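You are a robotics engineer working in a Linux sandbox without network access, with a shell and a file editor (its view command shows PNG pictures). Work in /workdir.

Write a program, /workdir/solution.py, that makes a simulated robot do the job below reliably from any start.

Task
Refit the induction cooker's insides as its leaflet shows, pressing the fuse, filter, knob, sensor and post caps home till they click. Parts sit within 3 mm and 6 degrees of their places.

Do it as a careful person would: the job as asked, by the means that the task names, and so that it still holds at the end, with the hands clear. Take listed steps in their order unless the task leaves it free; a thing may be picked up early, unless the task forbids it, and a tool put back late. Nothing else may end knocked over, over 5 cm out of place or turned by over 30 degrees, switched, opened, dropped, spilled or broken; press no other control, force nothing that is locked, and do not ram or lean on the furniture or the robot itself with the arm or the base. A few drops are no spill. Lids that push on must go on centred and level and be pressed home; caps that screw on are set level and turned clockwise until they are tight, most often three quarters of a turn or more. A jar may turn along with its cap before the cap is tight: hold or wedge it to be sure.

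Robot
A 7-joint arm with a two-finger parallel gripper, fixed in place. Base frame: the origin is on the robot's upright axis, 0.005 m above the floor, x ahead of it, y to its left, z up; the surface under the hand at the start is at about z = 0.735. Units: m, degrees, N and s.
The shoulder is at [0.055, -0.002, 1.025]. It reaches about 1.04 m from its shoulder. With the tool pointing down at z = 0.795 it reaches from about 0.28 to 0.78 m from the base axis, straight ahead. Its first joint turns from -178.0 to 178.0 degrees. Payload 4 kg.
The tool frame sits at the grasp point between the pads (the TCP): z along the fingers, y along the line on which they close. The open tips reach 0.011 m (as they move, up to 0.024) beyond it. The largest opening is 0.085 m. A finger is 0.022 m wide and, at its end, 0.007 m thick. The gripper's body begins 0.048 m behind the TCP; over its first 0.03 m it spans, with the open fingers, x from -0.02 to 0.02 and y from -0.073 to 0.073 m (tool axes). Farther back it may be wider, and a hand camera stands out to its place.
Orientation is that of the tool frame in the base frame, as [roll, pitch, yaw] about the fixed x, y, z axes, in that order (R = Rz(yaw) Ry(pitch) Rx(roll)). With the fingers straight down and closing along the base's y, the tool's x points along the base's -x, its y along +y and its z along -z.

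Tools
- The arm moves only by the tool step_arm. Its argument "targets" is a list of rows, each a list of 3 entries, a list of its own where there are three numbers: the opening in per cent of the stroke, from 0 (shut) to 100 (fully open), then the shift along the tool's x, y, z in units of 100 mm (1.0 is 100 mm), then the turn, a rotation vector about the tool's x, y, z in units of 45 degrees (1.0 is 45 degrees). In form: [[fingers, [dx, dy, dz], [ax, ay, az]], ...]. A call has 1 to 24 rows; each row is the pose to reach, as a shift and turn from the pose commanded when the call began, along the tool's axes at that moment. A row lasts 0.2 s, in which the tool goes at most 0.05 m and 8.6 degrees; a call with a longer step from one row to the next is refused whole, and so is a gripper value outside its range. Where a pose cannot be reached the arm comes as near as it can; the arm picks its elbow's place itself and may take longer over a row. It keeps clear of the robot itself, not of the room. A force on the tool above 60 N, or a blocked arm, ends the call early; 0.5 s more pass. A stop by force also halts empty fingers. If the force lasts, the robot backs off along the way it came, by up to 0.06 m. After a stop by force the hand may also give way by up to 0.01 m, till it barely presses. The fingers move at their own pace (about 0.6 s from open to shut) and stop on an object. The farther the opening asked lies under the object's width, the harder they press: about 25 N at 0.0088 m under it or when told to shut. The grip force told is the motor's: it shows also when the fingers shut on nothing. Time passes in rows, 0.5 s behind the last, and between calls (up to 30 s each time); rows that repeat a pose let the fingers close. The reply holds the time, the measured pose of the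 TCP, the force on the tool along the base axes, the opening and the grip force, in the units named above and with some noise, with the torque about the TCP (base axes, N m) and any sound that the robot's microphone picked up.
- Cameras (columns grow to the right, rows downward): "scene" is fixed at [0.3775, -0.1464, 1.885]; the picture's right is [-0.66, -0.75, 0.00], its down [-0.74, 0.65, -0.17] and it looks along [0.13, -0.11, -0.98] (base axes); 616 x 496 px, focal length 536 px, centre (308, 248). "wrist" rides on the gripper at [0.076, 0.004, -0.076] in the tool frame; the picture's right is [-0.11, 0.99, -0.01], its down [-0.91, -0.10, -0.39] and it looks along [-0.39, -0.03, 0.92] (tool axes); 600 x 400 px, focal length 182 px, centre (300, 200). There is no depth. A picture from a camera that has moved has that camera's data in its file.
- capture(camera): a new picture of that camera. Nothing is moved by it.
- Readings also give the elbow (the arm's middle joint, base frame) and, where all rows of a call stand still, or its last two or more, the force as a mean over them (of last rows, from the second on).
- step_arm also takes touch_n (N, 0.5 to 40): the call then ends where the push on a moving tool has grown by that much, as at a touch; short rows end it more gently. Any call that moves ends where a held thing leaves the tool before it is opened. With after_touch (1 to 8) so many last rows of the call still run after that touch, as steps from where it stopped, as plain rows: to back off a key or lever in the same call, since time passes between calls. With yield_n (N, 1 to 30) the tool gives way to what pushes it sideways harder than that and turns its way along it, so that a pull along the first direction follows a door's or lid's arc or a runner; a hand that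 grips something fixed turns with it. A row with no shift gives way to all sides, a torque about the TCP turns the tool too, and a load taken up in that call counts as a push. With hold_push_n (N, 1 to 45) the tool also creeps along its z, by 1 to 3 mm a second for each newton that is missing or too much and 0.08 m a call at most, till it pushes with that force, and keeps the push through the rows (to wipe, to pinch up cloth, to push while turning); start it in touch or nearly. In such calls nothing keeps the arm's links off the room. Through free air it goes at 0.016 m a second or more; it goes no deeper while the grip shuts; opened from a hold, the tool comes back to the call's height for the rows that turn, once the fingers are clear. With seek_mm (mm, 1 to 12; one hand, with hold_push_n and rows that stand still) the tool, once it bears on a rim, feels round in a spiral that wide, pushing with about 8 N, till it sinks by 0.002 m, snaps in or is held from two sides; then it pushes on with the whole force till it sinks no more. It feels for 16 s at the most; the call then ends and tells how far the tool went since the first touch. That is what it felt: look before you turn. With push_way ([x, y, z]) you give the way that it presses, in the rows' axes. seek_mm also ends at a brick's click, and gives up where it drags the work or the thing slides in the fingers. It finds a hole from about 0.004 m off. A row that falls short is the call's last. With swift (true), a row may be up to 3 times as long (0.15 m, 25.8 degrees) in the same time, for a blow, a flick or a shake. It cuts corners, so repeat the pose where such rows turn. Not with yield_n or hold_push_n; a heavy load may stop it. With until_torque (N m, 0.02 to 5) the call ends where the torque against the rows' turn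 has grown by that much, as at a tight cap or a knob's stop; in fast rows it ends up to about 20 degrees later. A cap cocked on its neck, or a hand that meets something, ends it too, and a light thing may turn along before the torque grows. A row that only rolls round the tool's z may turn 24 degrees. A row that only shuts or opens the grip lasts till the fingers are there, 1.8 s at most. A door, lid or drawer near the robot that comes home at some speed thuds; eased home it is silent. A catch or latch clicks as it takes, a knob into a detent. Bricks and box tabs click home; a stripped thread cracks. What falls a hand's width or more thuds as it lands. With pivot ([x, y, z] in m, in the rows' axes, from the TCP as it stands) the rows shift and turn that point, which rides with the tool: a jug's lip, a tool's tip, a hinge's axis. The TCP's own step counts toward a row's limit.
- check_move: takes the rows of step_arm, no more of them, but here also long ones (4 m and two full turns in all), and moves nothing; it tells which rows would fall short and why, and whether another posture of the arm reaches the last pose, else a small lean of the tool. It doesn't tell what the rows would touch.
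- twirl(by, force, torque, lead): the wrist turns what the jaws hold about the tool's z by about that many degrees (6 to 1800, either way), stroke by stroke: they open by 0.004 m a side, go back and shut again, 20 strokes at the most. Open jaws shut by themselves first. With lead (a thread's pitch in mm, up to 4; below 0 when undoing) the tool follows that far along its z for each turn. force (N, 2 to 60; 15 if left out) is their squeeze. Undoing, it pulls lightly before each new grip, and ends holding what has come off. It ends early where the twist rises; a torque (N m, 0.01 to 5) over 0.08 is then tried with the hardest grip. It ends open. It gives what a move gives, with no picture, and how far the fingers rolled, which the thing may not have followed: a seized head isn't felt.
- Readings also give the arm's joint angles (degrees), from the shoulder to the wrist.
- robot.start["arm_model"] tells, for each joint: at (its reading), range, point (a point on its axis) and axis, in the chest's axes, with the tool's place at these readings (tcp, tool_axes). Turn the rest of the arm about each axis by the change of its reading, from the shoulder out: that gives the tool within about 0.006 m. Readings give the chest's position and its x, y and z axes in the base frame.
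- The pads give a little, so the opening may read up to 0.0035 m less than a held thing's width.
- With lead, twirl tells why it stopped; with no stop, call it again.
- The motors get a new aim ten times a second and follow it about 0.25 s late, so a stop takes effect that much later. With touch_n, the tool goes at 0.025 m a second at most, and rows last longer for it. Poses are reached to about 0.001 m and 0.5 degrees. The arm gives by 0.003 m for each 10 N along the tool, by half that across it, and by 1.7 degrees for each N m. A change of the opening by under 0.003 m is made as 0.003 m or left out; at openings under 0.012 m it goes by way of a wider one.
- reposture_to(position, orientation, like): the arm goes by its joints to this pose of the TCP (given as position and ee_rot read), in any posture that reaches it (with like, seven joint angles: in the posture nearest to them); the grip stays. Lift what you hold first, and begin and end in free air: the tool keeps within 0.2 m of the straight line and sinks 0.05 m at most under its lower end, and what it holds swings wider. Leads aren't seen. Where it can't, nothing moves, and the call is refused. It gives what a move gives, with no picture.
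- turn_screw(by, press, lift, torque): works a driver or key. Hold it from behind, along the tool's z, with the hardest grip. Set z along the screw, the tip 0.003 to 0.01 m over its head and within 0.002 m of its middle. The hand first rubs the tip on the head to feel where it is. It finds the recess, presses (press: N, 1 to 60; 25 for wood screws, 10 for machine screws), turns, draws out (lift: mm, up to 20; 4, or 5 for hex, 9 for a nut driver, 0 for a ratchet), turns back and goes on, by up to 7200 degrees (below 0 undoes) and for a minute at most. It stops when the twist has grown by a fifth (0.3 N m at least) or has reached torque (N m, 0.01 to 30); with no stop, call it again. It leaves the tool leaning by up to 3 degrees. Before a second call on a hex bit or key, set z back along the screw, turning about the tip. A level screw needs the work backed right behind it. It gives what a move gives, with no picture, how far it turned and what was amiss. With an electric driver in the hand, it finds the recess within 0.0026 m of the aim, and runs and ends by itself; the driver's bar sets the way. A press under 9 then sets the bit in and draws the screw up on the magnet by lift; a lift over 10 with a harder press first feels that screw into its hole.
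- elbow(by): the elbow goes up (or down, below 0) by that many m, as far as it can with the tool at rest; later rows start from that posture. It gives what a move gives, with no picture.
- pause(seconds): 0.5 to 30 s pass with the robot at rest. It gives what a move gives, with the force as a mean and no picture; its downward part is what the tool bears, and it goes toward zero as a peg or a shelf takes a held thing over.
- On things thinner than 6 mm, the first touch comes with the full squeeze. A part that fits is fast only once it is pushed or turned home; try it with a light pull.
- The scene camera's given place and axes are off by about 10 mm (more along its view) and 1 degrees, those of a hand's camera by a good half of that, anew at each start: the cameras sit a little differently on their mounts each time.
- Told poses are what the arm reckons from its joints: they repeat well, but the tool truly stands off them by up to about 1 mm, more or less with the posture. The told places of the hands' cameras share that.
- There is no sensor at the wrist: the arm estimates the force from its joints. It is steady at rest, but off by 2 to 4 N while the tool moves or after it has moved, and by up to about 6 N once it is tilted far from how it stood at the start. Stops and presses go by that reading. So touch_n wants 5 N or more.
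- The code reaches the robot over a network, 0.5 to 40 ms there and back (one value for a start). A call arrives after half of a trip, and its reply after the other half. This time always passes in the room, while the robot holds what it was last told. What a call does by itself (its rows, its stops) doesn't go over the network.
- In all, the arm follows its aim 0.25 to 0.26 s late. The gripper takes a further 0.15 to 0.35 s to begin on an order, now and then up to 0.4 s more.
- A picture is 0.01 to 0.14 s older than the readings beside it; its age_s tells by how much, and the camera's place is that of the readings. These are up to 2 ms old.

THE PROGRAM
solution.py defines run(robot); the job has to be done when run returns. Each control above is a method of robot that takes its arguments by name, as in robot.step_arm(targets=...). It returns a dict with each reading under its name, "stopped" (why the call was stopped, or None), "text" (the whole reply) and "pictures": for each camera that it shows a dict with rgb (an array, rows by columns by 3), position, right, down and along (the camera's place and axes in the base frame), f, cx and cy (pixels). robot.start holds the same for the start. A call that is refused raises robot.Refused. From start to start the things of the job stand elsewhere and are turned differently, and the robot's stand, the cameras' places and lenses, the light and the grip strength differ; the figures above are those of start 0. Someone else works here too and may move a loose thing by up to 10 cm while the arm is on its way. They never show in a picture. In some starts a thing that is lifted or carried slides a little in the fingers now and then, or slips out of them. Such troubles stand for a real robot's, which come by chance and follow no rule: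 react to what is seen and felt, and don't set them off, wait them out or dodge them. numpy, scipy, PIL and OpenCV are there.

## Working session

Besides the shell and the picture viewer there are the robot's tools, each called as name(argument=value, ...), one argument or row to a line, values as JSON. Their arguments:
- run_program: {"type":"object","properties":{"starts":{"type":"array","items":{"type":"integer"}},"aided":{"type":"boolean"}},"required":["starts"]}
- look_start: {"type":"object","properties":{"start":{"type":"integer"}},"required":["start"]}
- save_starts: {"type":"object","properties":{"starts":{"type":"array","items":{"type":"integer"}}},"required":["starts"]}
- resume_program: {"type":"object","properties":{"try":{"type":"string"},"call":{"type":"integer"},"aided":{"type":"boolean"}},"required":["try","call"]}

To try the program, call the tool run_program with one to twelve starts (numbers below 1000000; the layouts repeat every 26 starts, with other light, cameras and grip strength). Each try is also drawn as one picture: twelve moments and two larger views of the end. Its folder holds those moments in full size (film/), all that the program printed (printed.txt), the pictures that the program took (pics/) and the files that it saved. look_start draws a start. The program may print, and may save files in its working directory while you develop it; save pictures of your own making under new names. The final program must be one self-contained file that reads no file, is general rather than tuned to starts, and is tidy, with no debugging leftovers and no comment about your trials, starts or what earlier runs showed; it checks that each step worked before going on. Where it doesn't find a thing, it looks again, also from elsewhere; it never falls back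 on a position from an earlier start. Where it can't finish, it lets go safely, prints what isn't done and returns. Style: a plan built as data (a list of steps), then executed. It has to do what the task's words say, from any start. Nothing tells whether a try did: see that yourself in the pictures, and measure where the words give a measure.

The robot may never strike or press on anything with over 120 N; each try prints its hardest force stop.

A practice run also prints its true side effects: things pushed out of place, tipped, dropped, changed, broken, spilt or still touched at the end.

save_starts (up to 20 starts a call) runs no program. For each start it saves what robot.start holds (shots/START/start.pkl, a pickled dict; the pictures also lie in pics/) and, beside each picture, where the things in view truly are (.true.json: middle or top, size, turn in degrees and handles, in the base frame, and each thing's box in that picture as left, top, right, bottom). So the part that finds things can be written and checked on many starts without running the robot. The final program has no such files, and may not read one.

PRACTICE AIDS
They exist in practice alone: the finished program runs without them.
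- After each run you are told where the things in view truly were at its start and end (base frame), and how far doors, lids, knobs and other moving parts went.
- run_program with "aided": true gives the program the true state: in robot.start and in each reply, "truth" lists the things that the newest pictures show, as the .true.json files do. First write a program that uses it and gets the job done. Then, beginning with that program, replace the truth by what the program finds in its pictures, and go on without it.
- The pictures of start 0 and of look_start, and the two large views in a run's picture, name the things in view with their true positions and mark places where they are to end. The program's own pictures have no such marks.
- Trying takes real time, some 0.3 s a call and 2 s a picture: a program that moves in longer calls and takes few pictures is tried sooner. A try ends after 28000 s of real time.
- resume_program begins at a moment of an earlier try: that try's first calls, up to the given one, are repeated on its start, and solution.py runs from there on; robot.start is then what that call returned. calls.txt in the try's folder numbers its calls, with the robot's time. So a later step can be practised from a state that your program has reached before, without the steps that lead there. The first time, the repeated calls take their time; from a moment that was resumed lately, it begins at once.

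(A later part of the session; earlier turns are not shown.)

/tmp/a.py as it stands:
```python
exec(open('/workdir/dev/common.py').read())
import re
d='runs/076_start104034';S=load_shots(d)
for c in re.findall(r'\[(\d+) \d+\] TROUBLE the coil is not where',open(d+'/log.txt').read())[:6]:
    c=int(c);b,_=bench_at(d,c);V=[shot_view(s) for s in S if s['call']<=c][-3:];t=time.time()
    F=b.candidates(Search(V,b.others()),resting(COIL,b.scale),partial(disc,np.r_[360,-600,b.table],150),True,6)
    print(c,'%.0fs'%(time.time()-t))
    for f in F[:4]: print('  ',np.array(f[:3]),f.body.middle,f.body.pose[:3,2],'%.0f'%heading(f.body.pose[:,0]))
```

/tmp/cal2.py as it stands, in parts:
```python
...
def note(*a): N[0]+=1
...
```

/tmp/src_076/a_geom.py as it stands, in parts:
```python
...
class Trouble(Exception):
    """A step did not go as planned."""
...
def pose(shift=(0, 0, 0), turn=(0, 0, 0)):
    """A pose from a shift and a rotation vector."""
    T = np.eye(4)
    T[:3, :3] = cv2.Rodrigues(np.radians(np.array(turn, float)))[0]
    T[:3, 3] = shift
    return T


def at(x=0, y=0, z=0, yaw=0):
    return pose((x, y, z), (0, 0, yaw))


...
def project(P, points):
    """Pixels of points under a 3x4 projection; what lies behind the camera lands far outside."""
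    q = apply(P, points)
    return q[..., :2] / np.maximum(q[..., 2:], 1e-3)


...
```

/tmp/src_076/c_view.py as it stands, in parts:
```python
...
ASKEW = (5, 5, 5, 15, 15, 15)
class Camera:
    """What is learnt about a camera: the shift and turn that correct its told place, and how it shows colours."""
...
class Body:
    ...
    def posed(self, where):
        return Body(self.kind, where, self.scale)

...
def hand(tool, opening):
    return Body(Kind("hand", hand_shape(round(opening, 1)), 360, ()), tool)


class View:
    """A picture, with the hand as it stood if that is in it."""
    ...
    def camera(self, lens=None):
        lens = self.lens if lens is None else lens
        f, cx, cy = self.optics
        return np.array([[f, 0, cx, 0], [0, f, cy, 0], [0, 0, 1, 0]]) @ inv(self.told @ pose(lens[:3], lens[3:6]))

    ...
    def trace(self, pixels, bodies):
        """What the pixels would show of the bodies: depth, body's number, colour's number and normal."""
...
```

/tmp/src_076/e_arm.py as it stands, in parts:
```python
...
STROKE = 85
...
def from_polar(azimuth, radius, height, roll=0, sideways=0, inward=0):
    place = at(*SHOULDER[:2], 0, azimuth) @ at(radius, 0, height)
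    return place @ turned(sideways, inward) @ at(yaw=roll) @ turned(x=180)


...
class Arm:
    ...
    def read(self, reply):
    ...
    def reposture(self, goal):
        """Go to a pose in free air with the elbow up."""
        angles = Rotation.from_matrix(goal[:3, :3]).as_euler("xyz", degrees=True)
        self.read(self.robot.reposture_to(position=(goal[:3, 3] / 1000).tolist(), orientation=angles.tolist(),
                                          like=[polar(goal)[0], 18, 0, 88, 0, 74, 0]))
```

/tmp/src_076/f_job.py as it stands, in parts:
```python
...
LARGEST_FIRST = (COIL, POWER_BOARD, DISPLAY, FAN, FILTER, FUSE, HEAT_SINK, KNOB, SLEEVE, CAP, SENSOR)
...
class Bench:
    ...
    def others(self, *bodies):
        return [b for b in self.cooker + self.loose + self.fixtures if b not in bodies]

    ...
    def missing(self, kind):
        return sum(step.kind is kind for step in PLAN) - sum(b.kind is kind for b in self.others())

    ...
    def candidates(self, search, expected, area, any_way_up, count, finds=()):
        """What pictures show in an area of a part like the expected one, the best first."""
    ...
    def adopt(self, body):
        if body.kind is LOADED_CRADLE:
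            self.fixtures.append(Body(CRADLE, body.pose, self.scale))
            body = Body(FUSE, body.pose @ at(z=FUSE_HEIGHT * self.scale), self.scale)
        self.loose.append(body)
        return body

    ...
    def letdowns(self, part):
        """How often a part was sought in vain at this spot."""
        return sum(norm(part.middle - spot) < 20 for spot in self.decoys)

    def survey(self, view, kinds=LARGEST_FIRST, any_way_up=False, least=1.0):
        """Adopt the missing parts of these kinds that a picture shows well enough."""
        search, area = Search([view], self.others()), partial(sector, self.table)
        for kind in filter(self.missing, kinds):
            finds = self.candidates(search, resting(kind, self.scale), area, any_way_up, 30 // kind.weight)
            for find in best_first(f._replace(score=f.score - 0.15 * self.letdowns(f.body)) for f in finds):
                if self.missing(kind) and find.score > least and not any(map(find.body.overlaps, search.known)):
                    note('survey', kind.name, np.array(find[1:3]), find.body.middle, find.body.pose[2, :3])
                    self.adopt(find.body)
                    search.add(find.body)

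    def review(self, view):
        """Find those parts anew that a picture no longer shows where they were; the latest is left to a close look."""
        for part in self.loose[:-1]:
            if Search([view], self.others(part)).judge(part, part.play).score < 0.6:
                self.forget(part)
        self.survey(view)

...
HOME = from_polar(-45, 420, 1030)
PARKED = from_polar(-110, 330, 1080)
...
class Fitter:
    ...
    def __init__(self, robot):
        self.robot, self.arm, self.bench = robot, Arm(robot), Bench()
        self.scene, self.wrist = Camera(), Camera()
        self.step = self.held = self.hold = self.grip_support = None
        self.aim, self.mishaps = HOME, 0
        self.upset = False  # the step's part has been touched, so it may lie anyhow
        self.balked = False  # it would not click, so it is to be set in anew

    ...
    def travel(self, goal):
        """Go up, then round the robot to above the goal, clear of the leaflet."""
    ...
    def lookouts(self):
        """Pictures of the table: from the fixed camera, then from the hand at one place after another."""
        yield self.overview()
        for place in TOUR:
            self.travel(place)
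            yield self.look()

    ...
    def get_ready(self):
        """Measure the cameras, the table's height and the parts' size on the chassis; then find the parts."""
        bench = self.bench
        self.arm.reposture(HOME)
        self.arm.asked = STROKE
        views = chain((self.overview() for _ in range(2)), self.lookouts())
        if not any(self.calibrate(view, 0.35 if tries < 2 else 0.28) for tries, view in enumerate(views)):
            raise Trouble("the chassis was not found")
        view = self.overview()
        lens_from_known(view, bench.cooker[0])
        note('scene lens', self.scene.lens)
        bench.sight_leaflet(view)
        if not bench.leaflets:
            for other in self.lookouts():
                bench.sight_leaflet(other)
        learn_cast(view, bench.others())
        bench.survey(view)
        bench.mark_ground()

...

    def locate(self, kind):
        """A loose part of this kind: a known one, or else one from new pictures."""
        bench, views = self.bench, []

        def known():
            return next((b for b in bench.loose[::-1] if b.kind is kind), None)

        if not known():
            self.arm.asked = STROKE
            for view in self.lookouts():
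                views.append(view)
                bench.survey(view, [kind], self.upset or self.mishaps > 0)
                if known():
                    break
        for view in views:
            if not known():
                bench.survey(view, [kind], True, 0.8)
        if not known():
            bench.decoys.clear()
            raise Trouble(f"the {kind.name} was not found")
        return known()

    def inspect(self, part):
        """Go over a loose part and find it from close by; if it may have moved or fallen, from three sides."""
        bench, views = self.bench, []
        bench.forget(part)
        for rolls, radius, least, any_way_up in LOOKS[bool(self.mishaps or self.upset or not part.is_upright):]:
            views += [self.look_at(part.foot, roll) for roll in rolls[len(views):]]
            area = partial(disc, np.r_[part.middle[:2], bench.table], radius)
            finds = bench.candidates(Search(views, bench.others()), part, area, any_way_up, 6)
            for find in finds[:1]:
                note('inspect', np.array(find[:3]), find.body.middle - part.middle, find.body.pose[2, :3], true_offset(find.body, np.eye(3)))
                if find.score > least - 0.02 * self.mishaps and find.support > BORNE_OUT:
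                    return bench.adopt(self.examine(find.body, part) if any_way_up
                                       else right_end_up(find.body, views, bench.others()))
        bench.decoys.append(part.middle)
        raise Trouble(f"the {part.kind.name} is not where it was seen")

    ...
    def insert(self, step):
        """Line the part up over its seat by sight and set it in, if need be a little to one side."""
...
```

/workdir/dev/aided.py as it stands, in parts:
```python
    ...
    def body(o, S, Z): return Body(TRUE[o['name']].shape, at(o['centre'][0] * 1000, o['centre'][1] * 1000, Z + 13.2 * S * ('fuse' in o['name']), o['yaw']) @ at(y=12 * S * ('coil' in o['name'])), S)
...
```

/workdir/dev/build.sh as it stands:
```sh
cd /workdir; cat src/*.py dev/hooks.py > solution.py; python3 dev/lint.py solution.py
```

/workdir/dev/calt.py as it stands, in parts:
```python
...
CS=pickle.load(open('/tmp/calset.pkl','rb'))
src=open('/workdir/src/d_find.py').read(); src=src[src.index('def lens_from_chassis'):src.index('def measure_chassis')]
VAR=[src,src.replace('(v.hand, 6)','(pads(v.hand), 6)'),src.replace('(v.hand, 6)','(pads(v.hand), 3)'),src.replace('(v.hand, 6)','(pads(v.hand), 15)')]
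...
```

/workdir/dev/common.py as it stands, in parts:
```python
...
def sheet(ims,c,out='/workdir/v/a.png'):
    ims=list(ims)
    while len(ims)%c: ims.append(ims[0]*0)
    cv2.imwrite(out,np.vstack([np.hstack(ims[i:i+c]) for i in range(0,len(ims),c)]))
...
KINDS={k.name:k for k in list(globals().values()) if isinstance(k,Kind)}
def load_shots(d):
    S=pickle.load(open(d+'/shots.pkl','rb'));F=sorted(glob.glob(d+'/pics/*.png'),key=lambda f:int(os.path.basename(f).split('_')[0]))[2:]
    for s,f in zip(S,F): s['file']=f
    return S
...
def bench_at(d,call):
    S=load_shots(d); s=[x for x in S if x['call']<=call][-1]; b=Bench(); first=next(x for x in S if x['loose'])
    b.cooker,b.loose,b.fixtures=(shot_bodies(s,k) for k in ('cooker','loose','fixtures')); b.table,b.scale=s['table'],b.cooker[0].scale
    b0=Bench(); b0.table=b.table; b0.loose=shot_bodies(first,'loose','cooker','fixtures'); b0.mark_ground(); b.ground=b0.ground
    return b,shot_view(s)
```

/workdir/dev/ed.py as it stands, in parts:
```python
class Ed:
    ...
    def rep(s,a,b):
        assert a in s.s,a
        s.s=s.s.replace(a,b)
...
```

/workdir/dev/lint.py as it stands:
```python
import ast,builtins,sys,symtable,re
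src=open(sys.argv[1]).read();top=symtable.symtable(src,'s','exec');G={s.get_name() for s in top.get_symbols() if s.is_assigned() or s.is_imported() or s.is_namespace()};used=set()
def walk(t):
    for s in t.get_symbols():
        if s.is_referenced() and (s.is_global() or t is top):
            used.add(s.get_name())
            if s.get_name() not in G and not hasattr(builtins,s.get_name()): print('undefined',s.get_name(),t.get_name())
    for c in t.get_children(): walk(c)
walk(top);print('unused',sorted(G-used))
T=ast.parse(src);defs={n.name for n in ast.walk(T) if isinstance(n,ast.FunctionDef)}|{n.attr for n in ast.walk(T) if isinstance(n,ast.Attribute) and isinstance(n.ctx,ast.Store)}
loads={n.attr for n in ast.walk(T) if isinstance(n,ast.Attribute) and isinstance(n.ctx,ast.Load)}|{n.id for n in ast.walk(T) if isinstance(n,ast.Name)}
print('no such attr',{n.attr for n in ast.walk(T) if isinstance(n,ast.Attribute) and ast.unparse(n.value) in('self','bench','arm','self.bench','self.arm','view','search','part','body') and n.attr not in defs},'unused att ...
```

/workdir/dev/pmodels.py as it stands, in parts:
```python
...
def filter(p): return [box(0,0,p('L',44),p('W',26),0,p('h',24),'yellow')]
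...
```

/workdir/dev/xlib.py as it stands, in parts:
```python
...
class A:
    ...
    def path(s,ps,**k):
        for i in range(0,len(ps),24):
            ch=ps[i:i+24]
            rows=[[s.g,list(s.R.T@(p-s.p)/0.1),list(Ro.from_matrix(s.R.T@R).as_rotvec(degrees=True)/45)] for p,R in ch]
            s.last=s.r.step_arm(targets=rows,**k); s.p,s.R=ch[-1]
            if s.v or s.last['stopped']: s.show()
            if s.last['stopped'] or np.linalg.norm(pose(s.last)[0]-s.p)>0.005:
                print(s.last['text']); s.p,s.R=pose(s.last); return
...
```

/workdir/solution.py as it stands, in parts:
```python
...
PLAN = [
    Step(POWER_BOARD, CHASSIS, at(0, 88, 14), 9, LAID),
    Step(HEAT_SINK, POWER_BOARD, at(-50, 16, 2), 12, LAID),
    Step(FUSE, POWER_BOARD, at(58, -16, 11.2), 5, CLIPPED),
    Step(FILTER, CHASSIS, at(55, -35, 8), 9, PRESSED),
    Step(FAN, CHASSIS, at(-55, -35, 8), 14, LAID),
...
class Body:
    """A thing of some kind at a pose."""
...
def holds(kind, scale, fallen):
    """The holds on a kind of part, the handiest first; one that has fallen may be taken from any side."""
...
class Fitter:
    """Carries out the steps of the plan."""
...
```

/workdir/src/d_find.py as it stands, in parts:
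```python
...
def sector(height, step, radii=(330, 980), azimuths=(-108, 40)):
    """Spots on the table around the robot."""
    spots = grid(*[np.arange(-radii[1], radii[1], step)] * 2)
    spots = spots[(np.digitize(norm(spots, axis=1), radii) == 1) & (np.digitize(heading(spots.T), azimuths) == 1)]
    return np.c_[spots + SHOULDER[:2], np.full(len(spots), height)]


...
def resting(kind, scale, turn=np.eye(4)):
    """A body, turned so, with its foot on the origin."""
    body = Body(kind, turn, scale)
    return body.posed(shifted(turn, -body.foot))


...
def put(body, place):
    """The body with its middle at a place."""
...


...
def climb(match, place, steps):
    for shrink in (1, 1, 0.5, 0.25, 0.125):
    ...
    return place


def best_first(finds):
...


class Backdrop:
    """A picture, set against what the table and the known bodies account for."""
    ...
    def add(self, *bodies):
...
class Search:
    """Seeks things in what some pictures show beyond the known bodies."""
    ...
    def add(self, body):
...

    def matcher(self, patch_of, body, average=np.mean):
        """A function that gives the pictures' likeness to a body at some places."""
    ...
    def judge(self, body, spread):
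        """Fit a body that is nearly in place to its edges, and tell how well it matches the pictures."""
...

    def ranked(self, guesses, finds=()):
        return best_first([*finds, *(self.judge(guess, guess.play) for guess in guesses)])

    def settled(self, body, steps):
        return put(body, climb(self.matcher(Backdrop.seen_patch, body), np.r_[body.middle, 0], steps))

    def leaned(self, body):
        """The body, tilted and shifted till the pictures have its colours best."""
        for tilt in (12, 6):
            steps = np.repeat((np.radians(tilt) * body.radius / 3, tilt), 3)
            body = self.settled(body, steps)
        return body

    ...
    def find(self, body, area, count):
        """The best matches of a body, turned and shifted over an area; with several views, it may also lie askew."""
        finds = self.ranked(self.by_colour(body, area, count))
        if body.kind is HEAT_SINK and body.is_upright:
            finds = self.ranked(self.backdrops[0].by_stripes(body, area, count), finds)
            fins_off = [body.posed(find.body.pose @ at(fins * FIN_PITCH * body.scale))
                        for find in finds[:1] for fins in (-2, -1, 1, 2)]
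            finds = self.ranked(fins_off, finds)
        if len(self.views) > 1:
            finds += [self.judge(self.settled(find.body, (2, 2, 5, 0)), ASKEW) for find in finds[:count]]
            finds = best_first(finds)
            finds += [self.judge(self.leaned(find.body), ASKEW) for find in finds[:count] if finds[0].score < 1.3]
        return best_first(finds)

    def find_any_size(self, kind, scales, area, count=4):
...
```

```bash
cd /workdir && export OMP_NUM_THREADS=1; python3 - <<'EOF'
import sys; sys.path.insert(0,'dev')
from ed import Ed
with Ed('src/d_find.py') as e:
    e.rep('''        return put(body, climb(self.matcher(Backdrop.seen_patch, body), np.r_[body.middle, 0], steps))
''','''        here = np.pad(body.middle, (0, len(steps) - 3))
        return put(body, climb(self.matcher(Backdrop.seen_patch, body), here, steps))
''')
EOF
python3 /tmp/a.py
```

```text
553 8s
   [1.25 0.9  0.47] [ 370.57 -611.86  777.69] [-0.09 -0.38  0.92] 34
   [1.25 0.9  0.47] [ 370.56 -611.86  777.69] [-0.09 -0.38  0.92] 34
   [1.25 0.91 0.46] [ 367.69 -590.2   786.26] [-0.09 -0.38  0.92] 157
   [1.25 0.91 0.46] [ 367.69 -590.2   786.26] [-0.09 -0.38  0.92] 157
615 6s
   [1.33 0.92 0.53] [ 354.25 -591.23  784.59] [-0.09 -0.38  0.92] -146
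   [1.33 0.92 0.53] [ 354.25 -591.23  784.59] [-0.09 -0.38  0.92] -146
   [1.28 0.9  0.49] [ 357.13 -612.91  776.04] [-0.09 -0.38  0.92] -23
   [1.28 0.9  0.49] [ 357.13 -612.91  776.04] [-0.09 -0.38  0.92] -23
677 6s
   [1.33 0.92 0.52] [ 354.39 -591.1   784.53] [-0.09 -0.37  0.92] -146
   [1.33 0.92 0.52] [ 354.39 -591.1   784.53] [-0.09 -0.37  0.92] -146
   [1.28 0.9  0.49] [ 357.28 -612.78  776.01] [-0.09 -0.37  0.92] -23
   [1.26 0.9  0.47] [ 367.8  -590.    786.22] [-0.09 -0.37  0.92] 157
739 6s
   [1.28 0.9  0.49] [ 357.36 -612.67  776.01] [-0.09 -0.38  0.92] -23
   [1.28 0.9  0.49] [ 357.36 -612.67  776.01] [-0.09 -0.38  0.92] -23
   [1.28 0.9  0.49] [ 349.22 -602.39  779.42] [-0.09 -0.38  0.92] -82
   [0.99 0.84 0.26] [ 375.04 -606.47  780.13] [-0.09 -0.37  0.92] 65
854 7s
   [1.33 0.92 0.53] [ 354.37 -591.2   784.65] [-0.09 -0.38  0.92] -146
   [1.28 0.9  0.5 ] [ 357.25 -612.86  776.11] [-0.09 -0.38  0.92] -23
   [1.28 0.9  0.5 ] [ 357.25 -612.87  776.11] [-0.09 -0.38  0.92] -23
   [1.26 0.9  0.48] [ 370.64 -611.76  777.81] [-0.09 -0.38  0.92] 34
916 6s
   [1.28 0.9  0.5 ] [ 367.85 -590.    786.4 ] [-0.09 -0.37  0.92] 157
   [1.27 0.9  0.49] [ 357.33 -612.77  776.18] [-0.09 -0.37  0.92] -23
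   [1.26 0.91 0.48] [ 375.98 -600.28  782.99] [-0.09 -0.37  0.92] 98
   [0.99 0.85 0.26] [ 374.98 -606.57  780.27] [-0.09 -0.37  0.92] 65
```

```bash
cd /workdir && export OMP_NUM_THREADS=1; head -c 1800 dev/res.py; echo; cat dev/bd.sh dev/drop.py; sed -n '/^def right_end_up/,/^$/p' src/d_find.py; grep -n "^ROUND\|^COIL \|^POWER_BOARD\|^DISPLAY\|^FAN\|^FILTER\|^HEAT_SINK" -A1 src/b_models.py | cut -c1-170
```

```text
exec(open('/workdir/dev/common.py').read())
import re
R={}
for d in sys.argv[1:]:
    L=open(d+'/log.txt').read();yaw=float(re.findall(r'calibration \[.*?\] \[.*?\] \[\s*\S+\s+\S+\s+(\S+?)\s*\]',L)[-1])
    for i,blk in enumerate(L.split('=====')[1:]):
        m=re.findall(r'seated \[(.*?)\].* (\S+)\n',blk);l=re.findall(r'lowered \[(.*?)\]',blk)
        if m: R.setdefault((i,blk.split('\n')[0]),[]).append(np.r_[np.array(m[-1][0].split(),float)@at(yaw=yaw)[:3,:3],float(m[-1][1]),float(l[0].split()[2])])
for k,v in sorted(R.items()): v=np.array(v);print('%-16s'%k[1],len(v),'median',np.median(v,0),'sd',v.std(0),'minsup %.2f'%v[:,3].min())

cd /workdir; sh dev/build.sh; cat dev/drop.py >> solution.py; echo "DROP = $1
_print = print
def print(*a, **k):
    if 'file' in k or not str(a[0]).startswith('Mishap'): _print(*a, **k)" >> solution.py


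# ---- development: let parts fall on the way to their seats
import random
_travel, _insert, _carry = Fitter.travel, Fitter.insert, Fitter.carry_out
ARMED = [False, False]
def _c(self, step):
    random.seed(int(self.bench.table * 1000) + len(self.bench.cooker)); ARMED[0] = random.random() < DROP.get(step.kind.name, 0)
    try: _carry(self, step)
    except Trouble as t:
        note('GAVE UP', t); print('GAVE UP', t)
        if step.kind in (POWER_BOARD, COIL, DISPLAY): raise
        self.withdraw(); self.bench.loose = [b for b in self.bench.loose if b.kind is not step.kind]
ATTEMPTS = 4
def _i(self, step): ARMED[1] = ARMED[0]; ARMED[0] = False; return _insert(self, step)
def _t(self, goal):
    if not ARMED[1]: return _travel(self, goal)
    ARMED[1] = False; self.rise(); arm = self.arm
    poses = [self.aloft(T) for T in sweep(arm.polar, polar(self.pulled_in(self.aloft(goal))), 25)]
    poses = poses[:max(2, int(len(poses) * random.uniform(0.15, 1.0)))]
    if len(poses) > 20: arm.follow(poses[:-20]); poses = poses[-20:]
    steps = [inv(arm.pose) @ T for T in poses]
    rows = [[100 * (self.hold.width + 5) / STROKE * (k >= len(steps) - 4), (s[:3, 3] / 100).tolist(), (turn_of(s) / 45).tolist()] for k, s in enumerate(steps)]
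    arm.read(self.robot.step_arm(targets=rows)); arm.pause(); arm.set_opening(0)
    raise Trouble('DROPPED ' + self.held.kind.name)
Fitter.travel, Fitter.insert, Fitter.carry_out = _t, _i, _c
def right_end_up(body, views, others):
    """The body; a knob or cap is turned end for end if the pictures show its dark hole at the other end."""
    height, votes = body.shape.high[2], 0
    for view in views if body.kind in (KNOB, CAP) else ():
        eye = apply(inv(body.frame), view.eye)
        points = apply(body.frame, np.c_[np.vstack([arc(0, 0, 2), arc(0, 0, 6)]), np.full(48, height * (eye[2] > 0))])
        pixels = project(view.camera(), points)
        in_sight = view.shows(pixels) & (view.trace(pixels, [body, view.hand, *others])[1] == 0)
        if abs(unit(eye)[2]) > 0.35 and in_sight.mean() > 0.8:
            middle, ring = tone(sample(view.rgb, pixels.reshape(2, -1, 2)))[..., 0]
            note('hole', eye[2] > 0, np.median(ring) - np.percentile(middle, 25))
            votes += np.sign(eye[2]) * (np.median(ring) - np.percentile(middle, 25) - HOLE_SHADE)
    return body.posed(body.pose @ at(z=height * body.scale) @ turned(x=180)) if votes > 0 else body

173:ROUND = 15
174-
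--
179:POWER_BOARD = Kind("power board", power_board_shape(), 360,
180-                   (Grip(12, 1, 7, 90, 52), Grip(12, 18, 8, 0, 30), Grip(12, -16, 14, 0, 30)), 3)
181:HEAT_SINK = Kind("heat sink", heat_sink_shape(), 180, (Grip(0, 0, 13, 90, 36), Grip(0, 0, 14.5, 0, 50)), doubt=-0.2)
182-FUSE = Kind("fuse", fuse_shape(), 180, (Grip(0, 0, -3.3, 90, 9.6, 18),))
183:FILTER = Kind("filter", filter_shape(), 180, (Grip(0, 0, 12, 90, 26), Grip(0, 0, 12, 0, 44)))
184:FAN = Kind("fan", fan_shape(), 90, (Grip(0, 0, 5, 90, 56),))
185:DISPLAY = Kind("display board", display_board_shape(), 360, (Grip(-5, 0, 4.5, 90, 18), Grip(-8, 0, 6.5, 0, 42)))
186-KNOB = Kind("knob", knob_shape(), ROUND, (Grip(0, 0, 3, 90, 25.6),))
--
188:COIL = Kind("coil", coil_shape(), 360, tuple(Grip(0, 0, 9.8, yaw, 32) for yaw in range(0, 180, ROUND)), 8)
189-SENSOR = Kind("heat sensor", sensor_shape(), ROUND, (Grip(0, 0, 9.7, 90, 22),), doubt=0.1)
```

```bash
cd /workdir && export OMP_NUM_THREADS=1; python3 - <<'EOF'
import sys; sys.path.insert(0,'dev')
from ed import Ed
with Ed('src/d_find.py') as e:
    e.rep('''        if len(self.views) > 1:
            finds += [self.judge(self.settled(find.body, (2, 2, 5, 0)), ASKEW) for find in finds[:count]]
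            finds = best_first(finds)
            finds += [self.judge(self.leaned(find.body), ASKEW) for find in finds[:count] if finds[0].score < 1.3]
        return best_first(finds)
''','''        if finds and len(self.views) > 1:
            finds = self.ranked([self.settled(find.body, (2, 2, 5, 0)) for find in finds[:count]], finds, ASKEW)
            if finds[0].score < 1.3:
                finds = self.ranked([self.leaned(find.body) for find in finds[:count]], finds, ASKEW)
            spun = [body.posed(finds[0].body.pose @ at(yaw=yaw)) for yaw in range(60, body.kind.period, 60)]
            finds = self.ranked(spun * (body.kind.weight > 1), finds, ASKEW)
        return finds
''')
    e.rep('''    def ranked(self, guesses, finds=()):
        return best_first([*finds, *(self.judge(guess, guess.play) for guess in guesses)])''','''    def ranked(self, guesses, finds=(), spread=None):
        return best_first([*finds, *(self.judge(guess, spread or guess.play) for guess in guesses)])''')
    e.rep('''            steps = np.repeat((np.radians(tilt) * body.radius / 3, tilt), 3)
            body = self.settled(body, steps)
''','''            body = self.settled(body, np.repeat((np.radians(tilt) * body.radius / 3, tilt), 3))
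''')
s=open('src/f_job.py').read()
a=s[s.index('    def survey(self'):s.index('    def review(self')]
b=s[s.index('    def locate(self'):s.index('    def inspect(self')]
with Ed('src/f_job.py') as e:
    e.rep(a,'''    def sightings(self, search, kind, any_way_up=False):
        """What a picture shows of a kind of part anywhere on the table, the likeliest first."""
        area = partial(sector, self.table)
        finds = self.candidates(search, resting(kind, self.scale), area, any_way_up, 30 // kind.weight)
        return best_first(find._replace(score=find.score - 0.15 * self.letdowns(find.body)) for find in finds)

    def survey(self, view):
        """Adopt the missing parts that a picture shows well enough."""
        search = Search([view], self.others())
        for kind in filter(self.missing, LARGEST_FIRST):
            for find in self.sightings(search, kind):
                if self.missing(kind) and find.score > 1 and not any(map(find.body.overlaps, search.known)):
                    note('survey', kind.name, np.array(find[1:3]), find.body.middle, find.body.pose[2, :3])
                    self.adopt(find.body)
                    search.add(find.body)

''')
    e.rep(b,'''    def locate(self, kind):
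        """A loose part of this kind: a known one, or else the best in new pictures; letdowns make it look further."""
        bench, finds = self.bench, []
        if known := [b for b in bench.loose if b.kind is kind]:
            return known[-1]
        self.arm.asked, any_way_up = STROKE, self.upset or self.mishaps > 0
        for view in self.lookouts():
            finds = best_first(finds + bench.sightings(Search([view], bench.others()), kind, any_way_up))
            if finds and finds[0].score > 1 + 0.15 * len(bench.decoys):
                break
        if not finds or finds[0].score < 0.8:
            bench.decoys.clear()
            raise Trouble(f"the {kind.name} was not found")
        note('located', np.array(finds[0][:3]), finds[0].body.middle, finds[0].body.pose[2, :3])
        return bench.adopt(finds[0].body)

''')
EOF
sed -i 's/F\[:4\]/F[:1]/' /tmp/a.py; python3 /tmp/a.py; sh dev/build.sh
```

```text
553 9s
   [1.31 0.92 0.51] [ 354.29 -591.29  784.52] [-0.09 -0.38  0.92] -146
615 8s
   [1.33 0.92 0.53] [ 354.25 -591.23  784.59] [-0.09 -0.38  0.92] -146
677 8s
   [1.33 0.92 0.52] [ 354.39 -591.1   784.53] [-0.09 -0.37  0.92] -146
739 8s
   [1.34 0.92 0.54] [ 354.47 -591.    784.56] [-0.09 -0.38  0.92] -146
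854 8s
   [1.33 0.92 0.53] [ 354.37 -591.2   784.65] [-0.09 -0.38  0.92] -146
916 8s
   [1.33 0.91 0.53] [ 354.45 -591.1   784.71] [-0.09 -0.38  0.92] -146
unused ['NAMES']
no such attr set() unused attr {'__getattr__'}
```

run_program(
  starts=[104034,40048],
)

```text
start 104034: the program ran to its end; ended at 1054 s after 706 calls; force stops 0; side effects: none; picture: runs/077_start104034/film.png
truly, at the start (base frame, m): cooker chassis middle [0.435, -0.447, 0.767], turned -141.0 degrees; power board middle [0.78, -0.318, 0.749], turned 69.0 degrees; heat sink middle [0.661, -0.272, 0.748], turned 45.0 degrees; cooling fan middle [0.686, -0.108, 0.744], turned 127.0 degrees; display board middle [0.544, -0.164, 0.744], turned -137.0 degrees; induction coil middle [0.277, -0.652, 0.744], turned -150.0 degrees; blue sleeve middle [0.659, -0.478, 0.749], turned -76.0 degrees; blue sleeve middle [0.261, -0.487, 0.749], turned 91.0 degrees; blue sleeve middle [0.584, -0.261, 0.749], turned -80.0 degrees; ceramic fuse middle [0.626, -0.19, 0.748], turned 92.0 degrees; mains filter middle [0.768, -0.165, 0.747], turned -159.0 degrees; red dial knob middle [0.095, -0.646, 0.742], turned 35.0 degrees; heat sensor middle [0.14, -0.582, 0.744], turned -41.0 degrees; green post cap middle [0.2, -0.538, 0.742], turned -92.0 degrees; green post cap middle [0.22, -0.462, 0.742], turned 75.0 degrees; green post cap middle [0.143, -0.522, 0.742], turned 78.0 degrees
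truly, at the end (base frame, m): cooker chassis middle [0.435, -0.447, 0.767], turned -141.0 degrees; power board middle [0.496, -0.52, 0.764], turned -141.0 degrees; heat sink middle [0.548, -0.499, 0.766], turned 39.0 degrees; cooling fan middle [0.457, -0.379, 0.752], turned 129.0 degrees; display board middle [0.355, -0.348, 0.76], turned -141.0 degrees; induction coil middle [0.433, -0.444, 0.794], turned -141.0 degrees; blue sleeve middle [0.384, -0.535, 0.769], turned -114.0 degrees; blue sleeve middle [0.38, -0.379, 0.769], turned 158.0 degrees; ceramic fuse middle [0.436, -0.547, 0.762], turned 39.0 degrees; mains filter middle [0.365, -0.455, 0.756], turned -140.0 degrees; red dial knob middle [0.318, -0.379, 0.767], turned -16.0 degrees; heat sensor middle [0.442, -0.455, 0.805], turned -16.0 degrees; green post cap middle [0.38, -0.379, 0.798], turned -71.0 degrees; green post cap middle [0.532, -0.414, 0.798], turned 150.0 degrees; green post cap middle [0.385, -0.535, 0.798], turned 43.0 degrees
Mishap: the arm fell short (stopped in row 4: the held thing left the tool; the commanded pose is now the measured one).
All parts are fitted.

start 40048: the program ran to its end; ended at 1331 s after 751 calls; force stops 0; side effects: none; picture: runs/077_start40048/film.png
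truly, at the start (base frame, m): cooker chassis middle [0.435, -0.447, 0.767], turned -141.0 degrees; power board middle [0.78, -0.319, 0.749], turned 69.0 degrees; heat sink middle [0.661, -0.272, 0.748], turned 45.0 degrees; cooling fan middle [0.686, -0.109, 0.744], turned 127.0 degrees; display board middle [0.544, -0.165, 0.744], turned -137.0 degrees; induction coil middle [0.276, -0.652, 0.744], turned -150.0 degrees; blue sleeve middle [0.659, -0.478, 0.749], turned -76.0 degrees; blue sleeve middle [0.261, -0.487, 0.749], turned 91.0 degrees; blue sleeve middle [0.584, -0.261, 0.749], turned -80.0 degrees; ceramic fuse middle [0.626, -0.191, 0.748], turned 92.0 degrees; mains filter middle [0.768, -0.165, 0.747], turned -159.0 degrees; red dial knob middle [0.095, -0.646, 0.742], turned 35.0 degrees; heat sensor middle [0.14, -0.582, 0.744], turned -41.0 degrees; green post cap middle [0.2, -0.538, 0.742], turned -92.0 degrees; green post cap middle [0.22, -0.462, 0.742], turned 75.0 degrees; green post cap middle [0.143, -0.522, 0.742], turned 78.0 degrees
truly, at the end (base frame, m): cooker chassis middle [0.435, -0.447, 0.767], turned -141.0 degrees; power board middle [0.496, -0.52, 0.764], turned -141.0 degrees; heat sink middle [0.548, -0.498, 0.766], turned 39.0 degrees; cooling fan middle [0.458, -0.38, 0.752], turned 129.0 degrees; display board middle [0.354, -0.349, 0.76], turned -141.0 degrees; induction coil middle [0.433, -0.444, 0.794], turned -141.0 degrees; blue sleeve middle [0.379, -0.38, 0.769], turned -109.0 degrees; blue sleeve middle [0.384, -0.535, 0.769], turned -125.0 degrees; mains filter middle [0.365, -0.455, 0.756], turned 40.0 degrees; red dial knob middle [0.317, -0.379, 0.767], turned -12.0 degrees; heat sensor middle [0.442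, -0.455, 0.805], turned -3.0 degrees; green post cap middle [0.532, -0.414, 0.798], turned -5.0 degrees; green post cap middle [0.384, -0.535, 0.798], turned 30.0 degrees; green post cap middle [0.38, -0.379, 0.798], turned 106.0 degrees
All parts are fitted.
```

```bash
cd /workdir && export OMP_NUM_THREADS=1; cat > dev/rs.py <<'EOF'
exec(open('/workdir/dev/common.py').read())
d,call=sys.argv[1],int(sys.argv[2]);S=load_shots(d);s=next(x for x in S if x['call']>call);b,_=bench_at(d,s['call'])
cams={c:next(x for x in S[::-1] if x['camera']==c) for c in ('scene','wrist')}
st=dict(table=float(b.table),ground=b.ground.tolist(),cams={c:(x['lens'].tolist(),x['tones'].tolist()) for c,x in cams.items()},**{k:[(n,T.tolist(),float(sc)) for n,T,sc in s[k]] for k in ('cooker','loose','fixtures')})
os.system('sh /workdir/dev/build.sh')
open('/workdir/solution.py','a').write(f'''
ST = {st!r}
def _ready(self):
    b = self.bench; b.table, b.ground = ST['table'], np.float32(ST['ground'])
    for k in ('cooker', 'loose', 'fixtures'): setattr(b, k, [Body(KINDS[n], np.array(T), sc) for n, T, sc in ST[k]])
    b.scale = b.cooker[0].scale
    for c, (lens, tones) in ST['cams'].items(): getattr(self, c).lens[:] = lens; getattr(self, c).tones[:] = tones
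    self.hold = holds(PLAN[0].kind, b.scale, False)[0]
Fitter.get_ready = _ready
PLAN[:] = PLAN[len(ST['cooker']) - 1:]
_attempt = Fitter.attempt
def _a(self, step):
    self.upset |= step is PLAN[0]
    return _attempt(self, step)
Fitter.attempt = _a
''')
EOF
python3 dev/rs.py runs/076_start104034 537; sed -n '534,539p' runs/076_start104034/calls.txt; grep -n "=====" runs/077_start40048/log.txt | head -3
```

```text
unused ['NAMES']
no such attr set() unused attr {'__getattr__'}
534 858.4 s step_arm
535 860.0 s step_arm
536 862.4 s step_arm
537 863.4 s pause
538 865.1 s step_arm
539 866.1 s pause
28:[72 168] ===== power board
55:[169 183] ===== heat sink
73:[230 229] ===== fuse
```

resume_program(
  try="076_start104034",
  call=537,
)

```text
start 104034: the program ran to its end; ended at 1291 s after 283 calls; force stops 0; side effects: none; picture: runs/078_start104034/film.png
truly, at the start (base frame, m): cooker chassis middle [0.435, -0.447, 0.767], turned -141.0 degrees; power board middle [0.78, -0.318, 0.749], turned 69.0 degrees; heat sink middle [0.661, -0.272, 0.748], turned 45.0 degrees; cooling fan middle [0.686, -0.108, 0.744], turned 127.0 degrees; display board middle [0.544, -0.164, 0.744], turned -137.0 degrees; induction coil middle [0.277, -0.652, 0.744], turned -150.0 degrees; blue sleeve middle [0.659, -0.478, 0.749], turned -76.0 degrees; blue sleeve middle [0.261, -0.487, 0.749], turned 91.0 degrees; blue sleeve middle [0.584, -0.261, 0.749], turned -80.0 degrees; ceramic fuse middle [0.626, -0.19, 0.748], turned 92.0 degrees; mains filter middle [0.768, -0.165, 0.747], turned -159.0 degrees; red dial knob middle [0.095, -0.646, 0.742], turned 35.0 degrees; heat sensor middle [0.14, -0.582, 0.744], turned -41.0 degrees; green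 post cap middle [0.2, -0.538, 0.742], turned -92.0 degrees; green post cap middle [0.22, -0.462, 0.742], turned 75.0 degrees; green post cap middle [0.143, -0.522, 0.742], turned 78.0 degrees
truly, at the end (base frame, m): cooker chassis middle [0.436, -0.447, 0.767], turned -141.0 degrees; power board middle [0.496, -0.52, 0.764], turned -141.0 degrees; heat sink middle [0.549, -0.498, 0.766], turned 39.0 degrees; cooling fan middle [0.458, -0.38, 0.752], turned 129.0 degrees; display board middle [0.356, -0.348, 0.76], turned -141.0 degrees; induction coil middle [0.434, -0.444, 0.794], turned -140.0 degrees; blue sleeve middle [0.385, -0.535, 0.769], turned -111.0 degrees; blue sleeve middle [0.38, -0.379, 0.769], turned 127.0 degrees; ceramic fuse middle [0.437, -0.546, 0.762], turned 39.0 degrees; mains filter middle [0.366, -0.455, 0.756], turned 39.0 degrees; red dial knob middle [0.318, -0.379, 0.767], turned -10.0 degrees; heat sensor middle [0.443, -0.454, 0.805], turned -10.0 degrees; green post cap middle [0.385, -0.535, 0.798], turned -107.0 degrees; green post cap middle [0.532, -0.414, 0.798], turned 159.0 degrees; green post cap middle [0.38, -0.379, 0.798], turned 103.0 degrees
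Mishap: the arm fell short (stopped in row 4: the held thing left the tool; the commanded pose is now the measured one).
All parts are fitted.
```

```bash
cd /workdir && sed -n '1,55p' runs/077_start40048/log.txt | grep -v "survey\|track\|>>" | cut -c1-135; sh dev/build.sh
```

```text
[10 105] rough [0.67 0.58] [ 431.64 -448.11  772.4 ] 1.080
[10 108] leaflet [0.38 0.09] [ 593.09 -670.71  855.06] 0.920
[28 114] calibration [-3.02  4.7  10.96  0.13  0.71  0.31] [ 435.28 -446.84  733.83] [   0.06    0.12 -140.64] 1.083 0.609
[31 115] scene lens [ -9.11 -29.67 -21.49  -1.65   0.56  -1.3 ]
[31 118] leaflet [0.38 0.14] [1120.93  220.79  848.89] 0.920
[33 122] leaflet [0.38 0.14] [1120.9   220.22  848.89] 0.920
[36 125] leaflet [0.36 0.51] [ 739.39 -604.29  838.88] 0.840
[40 128] leaflet [0.3  0.08] [ 319.3  -729.77  838.88] 0.840
[44 131] leaflet [0.35 0.12] [ 710.87 -165.84  838.88] 0.840
[48 134] leaflet [0.27 0.03] [  88.96 -874.67  883.91] 1.200
[52 137] leaflet [0.49 0.46] [ 778.21 -598.36  873.9 ] 1.120
[56 140] leaflet [0.44 0.64] [ 774.3  -601.82  873.91] 1.120
[60 143] leaflet [0.29 0.08] [ 729.91 -156.23  853.89] 0.960
[64 146] leaflet [0.38 0.06] [739.57  -5.16 848.89] 0.920
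[68 149] leaflet [0.33 0.05] [1057.38  173.3   838.88] 0.840
[72 153] leaflet [0.38 0.07] [ 720.05 -134.24  858.89] 1.000
[72 168] ===== power board
[87 172] located [1.33 0.81 0.52] [ 780.21 -318.09  748.62] [ 0. -0.  1.]
[91 173] inspect [1.42 0.84 0.58] [-0.5  -0.74  0.09] [-0. -0.  1.] 
[91 173] hold inf 1 False
[94 176] hold 40.847 5 ((np.float64(32.488291106082976), np.float64(42.488291106082976), 30), array([-23.01, 764.2 , 768.07,   2.34,   
[105 176] width 32.300 32.488
[108 176] aside [-28.65 718.14 767.1  -31.35  -9.31 -15.29] [-0.  0.  1.]
[114 176] lowered [-0.9  -0.15  0.6 ] -1.500
[127 179] inspect [1.42 0.82 0.61] [-0.72 -0.2   0.77] [-0. -0.  1.] 
[140 182] examine [1.41 0.83 0.57] [ 0. -0.  1.] 
[140 182] hold 37.758 1 ((np.float64(56.313037917210494), np.float64(66.3130379172105), 12), array([-29.74, 734.22, 763.57,  59.61,  10
[150 182] width 56.400 56.313
[158 182] held 0.086 0.172 0.413 0.522 56.400 
[158 182] cooker [-0.14  0.2   0.3 ] -0.009 0.747
[161 183] held -0.120 0.650 0.374 0.522 56.400 
[161 183] cooker [ 0.29 -0.18  0.1 ] 0.002 0.719
[165 183] lowered [ 0.19 -0.    0.35] -1.200
[169 183] cooker [-0.22  0.16 -0.13] 0.048 0.736
[169 183] seated [0.45 0.16 0.29] 0.770 0.681 0.475 0.472
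[169 183] ===== heat sink
unused ['NAMES']
no such attr set() unused attr {'__getattr__'}
```

```bash
cd /workdir && export OMP_NUM_THREADS=1; cat > /tmp/a.py <<'EOF'
exec(open('/workdir/dev/common.py').read())
S=load_shots('runs/077_start40048');print(S[0]['picture']['position'],PARKED[:3,3])
P=[]
for d in glob.glob('shots/*')+glob.glob('runs/07*'):
    f=d+'/pics/000_scene.json'
    if os.path.exists(f): P.append((*json.load(open(f))['position'],int(d.split('start')[-1].split('/')[-1])))
P=np.unique(np.array(P),axis=0);print(len(P),np.percentile(P[:,:3],[0,10,50,90,100],axis=0));print(P[np.argsort(P[:,2])[:12]])
sheet([cv2.imread(S[0]['file'])],1)
EOF
python3 /tmp/a.py
```

```text
[-0.36 -0.26  1.4 ] [ -52.87 -310.1  1080.  ]
160 [[-0.36 -0.57  1.14]
 [-0.02 -0.4   1.51]
 [ 0.18 -0.17  1.86]
 [ 0.44  0.47  2.19]
 [ 0.78  0.77  2.25]]
[[    0.41     0.55     1.14 40056.  ]
 [    0.03     0.66     1.24 52083.  ]
 [    0.3      0.56     1.27 40099.  ]
 [    0.44     0.4      1.38    21.  ]
 [   -0.36    -0.26     1.4  40048.  ]
 [   -0.02     0.54     1.41 40013.  ]
 [    0.04     0.54     1.41 40058.  ]
 [    0.43     0.41     1.43 40025.  ]
 [    0.49     0.41     1.44    27.  ]
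 [    0.65     0.42     1.45 40079.  ]
 [    0.08     0.57     1.45 40091.  ]
 [    0.65     0.26     1.45 40081.  ]]
```

View /workdir/v/a.png

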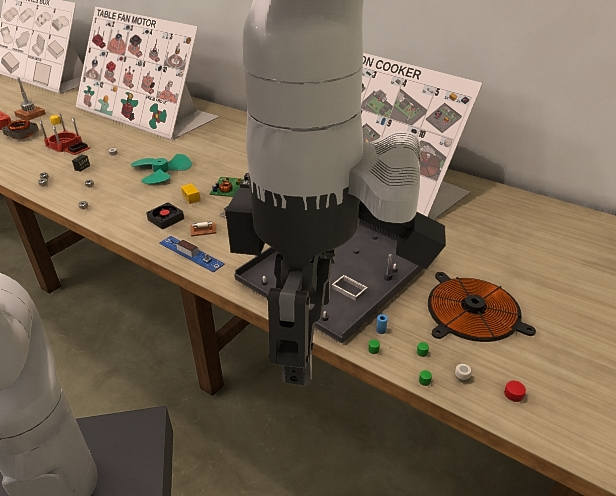

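```bash
cd /workdir && export OMP_NUM_THREADS=1; cat > /tmp/a.py <<'EOF'
exec(open('/workdir/dev/common.py').read())
R={}
for d in glob.glob('shots/*')+glob.glob('runs/0[67]*'):
    f=d+'/pics/000_scene.json'
    if os.path.exists(f):
        v=View(dict(json.load(open(f)),rgb=np.zeros((496,616,3))),Camera());px=project(v.camera(),sector(740,30,(400,850),(-95,20)))
        R[int(d.split('start')[-1].split('/')[-1])]=[(v.trace(px,[hand(from_polar(a,330,1080),85)])[1]==0).mean() for a in (-110,30,45)]+list(v.eye)
print(len(R))
for k in sorted(R,key=lambda k:-R[k][0])[:16]: print(k,np.array(R[k]))
EOF
python3 /tmp/a.py; grep -n "PARKED" src/*.py
```

```text
185
40048 [   0.32    0.      0.   -362.7  -260.9  1402.8 ]
40009 [   0.08    0.      0.   -282.1  -520.7  1659.5 ]
26277 [   0.01    0.      0.    -70.2  -140.6  2179.  ]
9 [   0.01    0.01    0.    -34.3    12.5  2168.8 ]
40043 [   0.01    0.      0.    -60.3  -108.6  2191.3 ]
52001 [   0.      0.02    0.     -1.5    36.7  2135.6 ]
26005 [   0.      0.19    0.25   14.6   383.7  1625.4 ]
52139 [   0.      0.01    0.      0.4    24.2  2175.9 ]
40094 [   0.     0.     0.   166.1 -354.9 1844.3]
3 [   0.     0.     0.    20.6 -386.5 1871.8]
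40050 [   0.      0.09    0.    468.2   355.1  1537.8 ]
40069 [   0.     0.     0.   308.6 -133.4 1897.8]
40025 [   0.      0.42    0.01  430.7   412.5  1433.9 ]
40047 [   0.      0.44    0.16  376.    413.9  1540.7 ]
40034 [   0.     0.     0.   300.5   40.  2160.5]
40053 [   0.     0.     0.    83.2 -173.8 1897.4]
src/f_job.py:294:PARKED = from_polar(-110, 330, 1080)
src/f_job.py:372:        for goal in (HOME, PARKED, from_polar(20, 420, 1030), from_polar(-45, 550, 1000)):
src/f_job.py:385:        self.travel(PARKED)
src/f_job.py:769:            self.travel(PARKED)
```

```bash
cd /workdir && export OMP_NUM_THREADS=1; python3 - <<'EOF'
import sys; sys.path.insert(0,'dev')
from ed import Ed
with Ed('src/f_job.py') as e:
    e.rep("PARKED = from_polar(-110, 330, 1080)","PARKINGS = [from_polar(azimuth, 330, 1080) for azimuth in (-110, 35)]")
    e.rep("(HOME, PARKED, from_polar","(HOME, self.parking, from_polar")
    e.rep('''        self.travel(PARKED)
        return View(self.robot.capture(camera="scene")["pictures"]["scene"], self.scene)
''','''        self.travel(self.parking)
        return View(self.robot.capture(camera="scene")["pictures"]["scene"], self.scene)

    def choose_parking(self):
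        """Park where the hand hides the least of the table from the fixed camera."""
        view = View(self.robot.start["pictures"]["scene"], self.scene)
        pixels = project(view.camera(), sector(self.bench.table, 30, (400, 850), (-95, 20)))
        hidden = [np.mean(view.trace(pixels, [hand(tool, STROKE)])[1] == 0) for tool in PARKINGS]
        self.parking = PARKINGS[np.argmin(np.round(hidden, 1))]
''')
    e.rep("            self.travel(PARKED)","            self.travel(self.parking)")
    e.rep("        self.aim, self.mishaps = HOME, 0\n","        self.parking, self.aim, self.mishaps = PARKINGS[0], HOME, 0\n")
    e.rep("        self.arm.reposture(HOME)\n        self.arm.asked = STROKE\n","        self.choose_parking()\n        self.arm.reposture(HOME)\n        self.arm.asked = STROKE\n")
EOF
sh dev/build.sh; cp -r src /tmp/src_079; python3 -c "
print([n%26 for n in [40048,40009,130000,130027,130054,130081,130109,130136]])"
```

```text
unused ['NAMES']
no such attr set() unused attr {'__getattr__'}
[8, 21, 0, 1, 2, 3, 5, 6]
```

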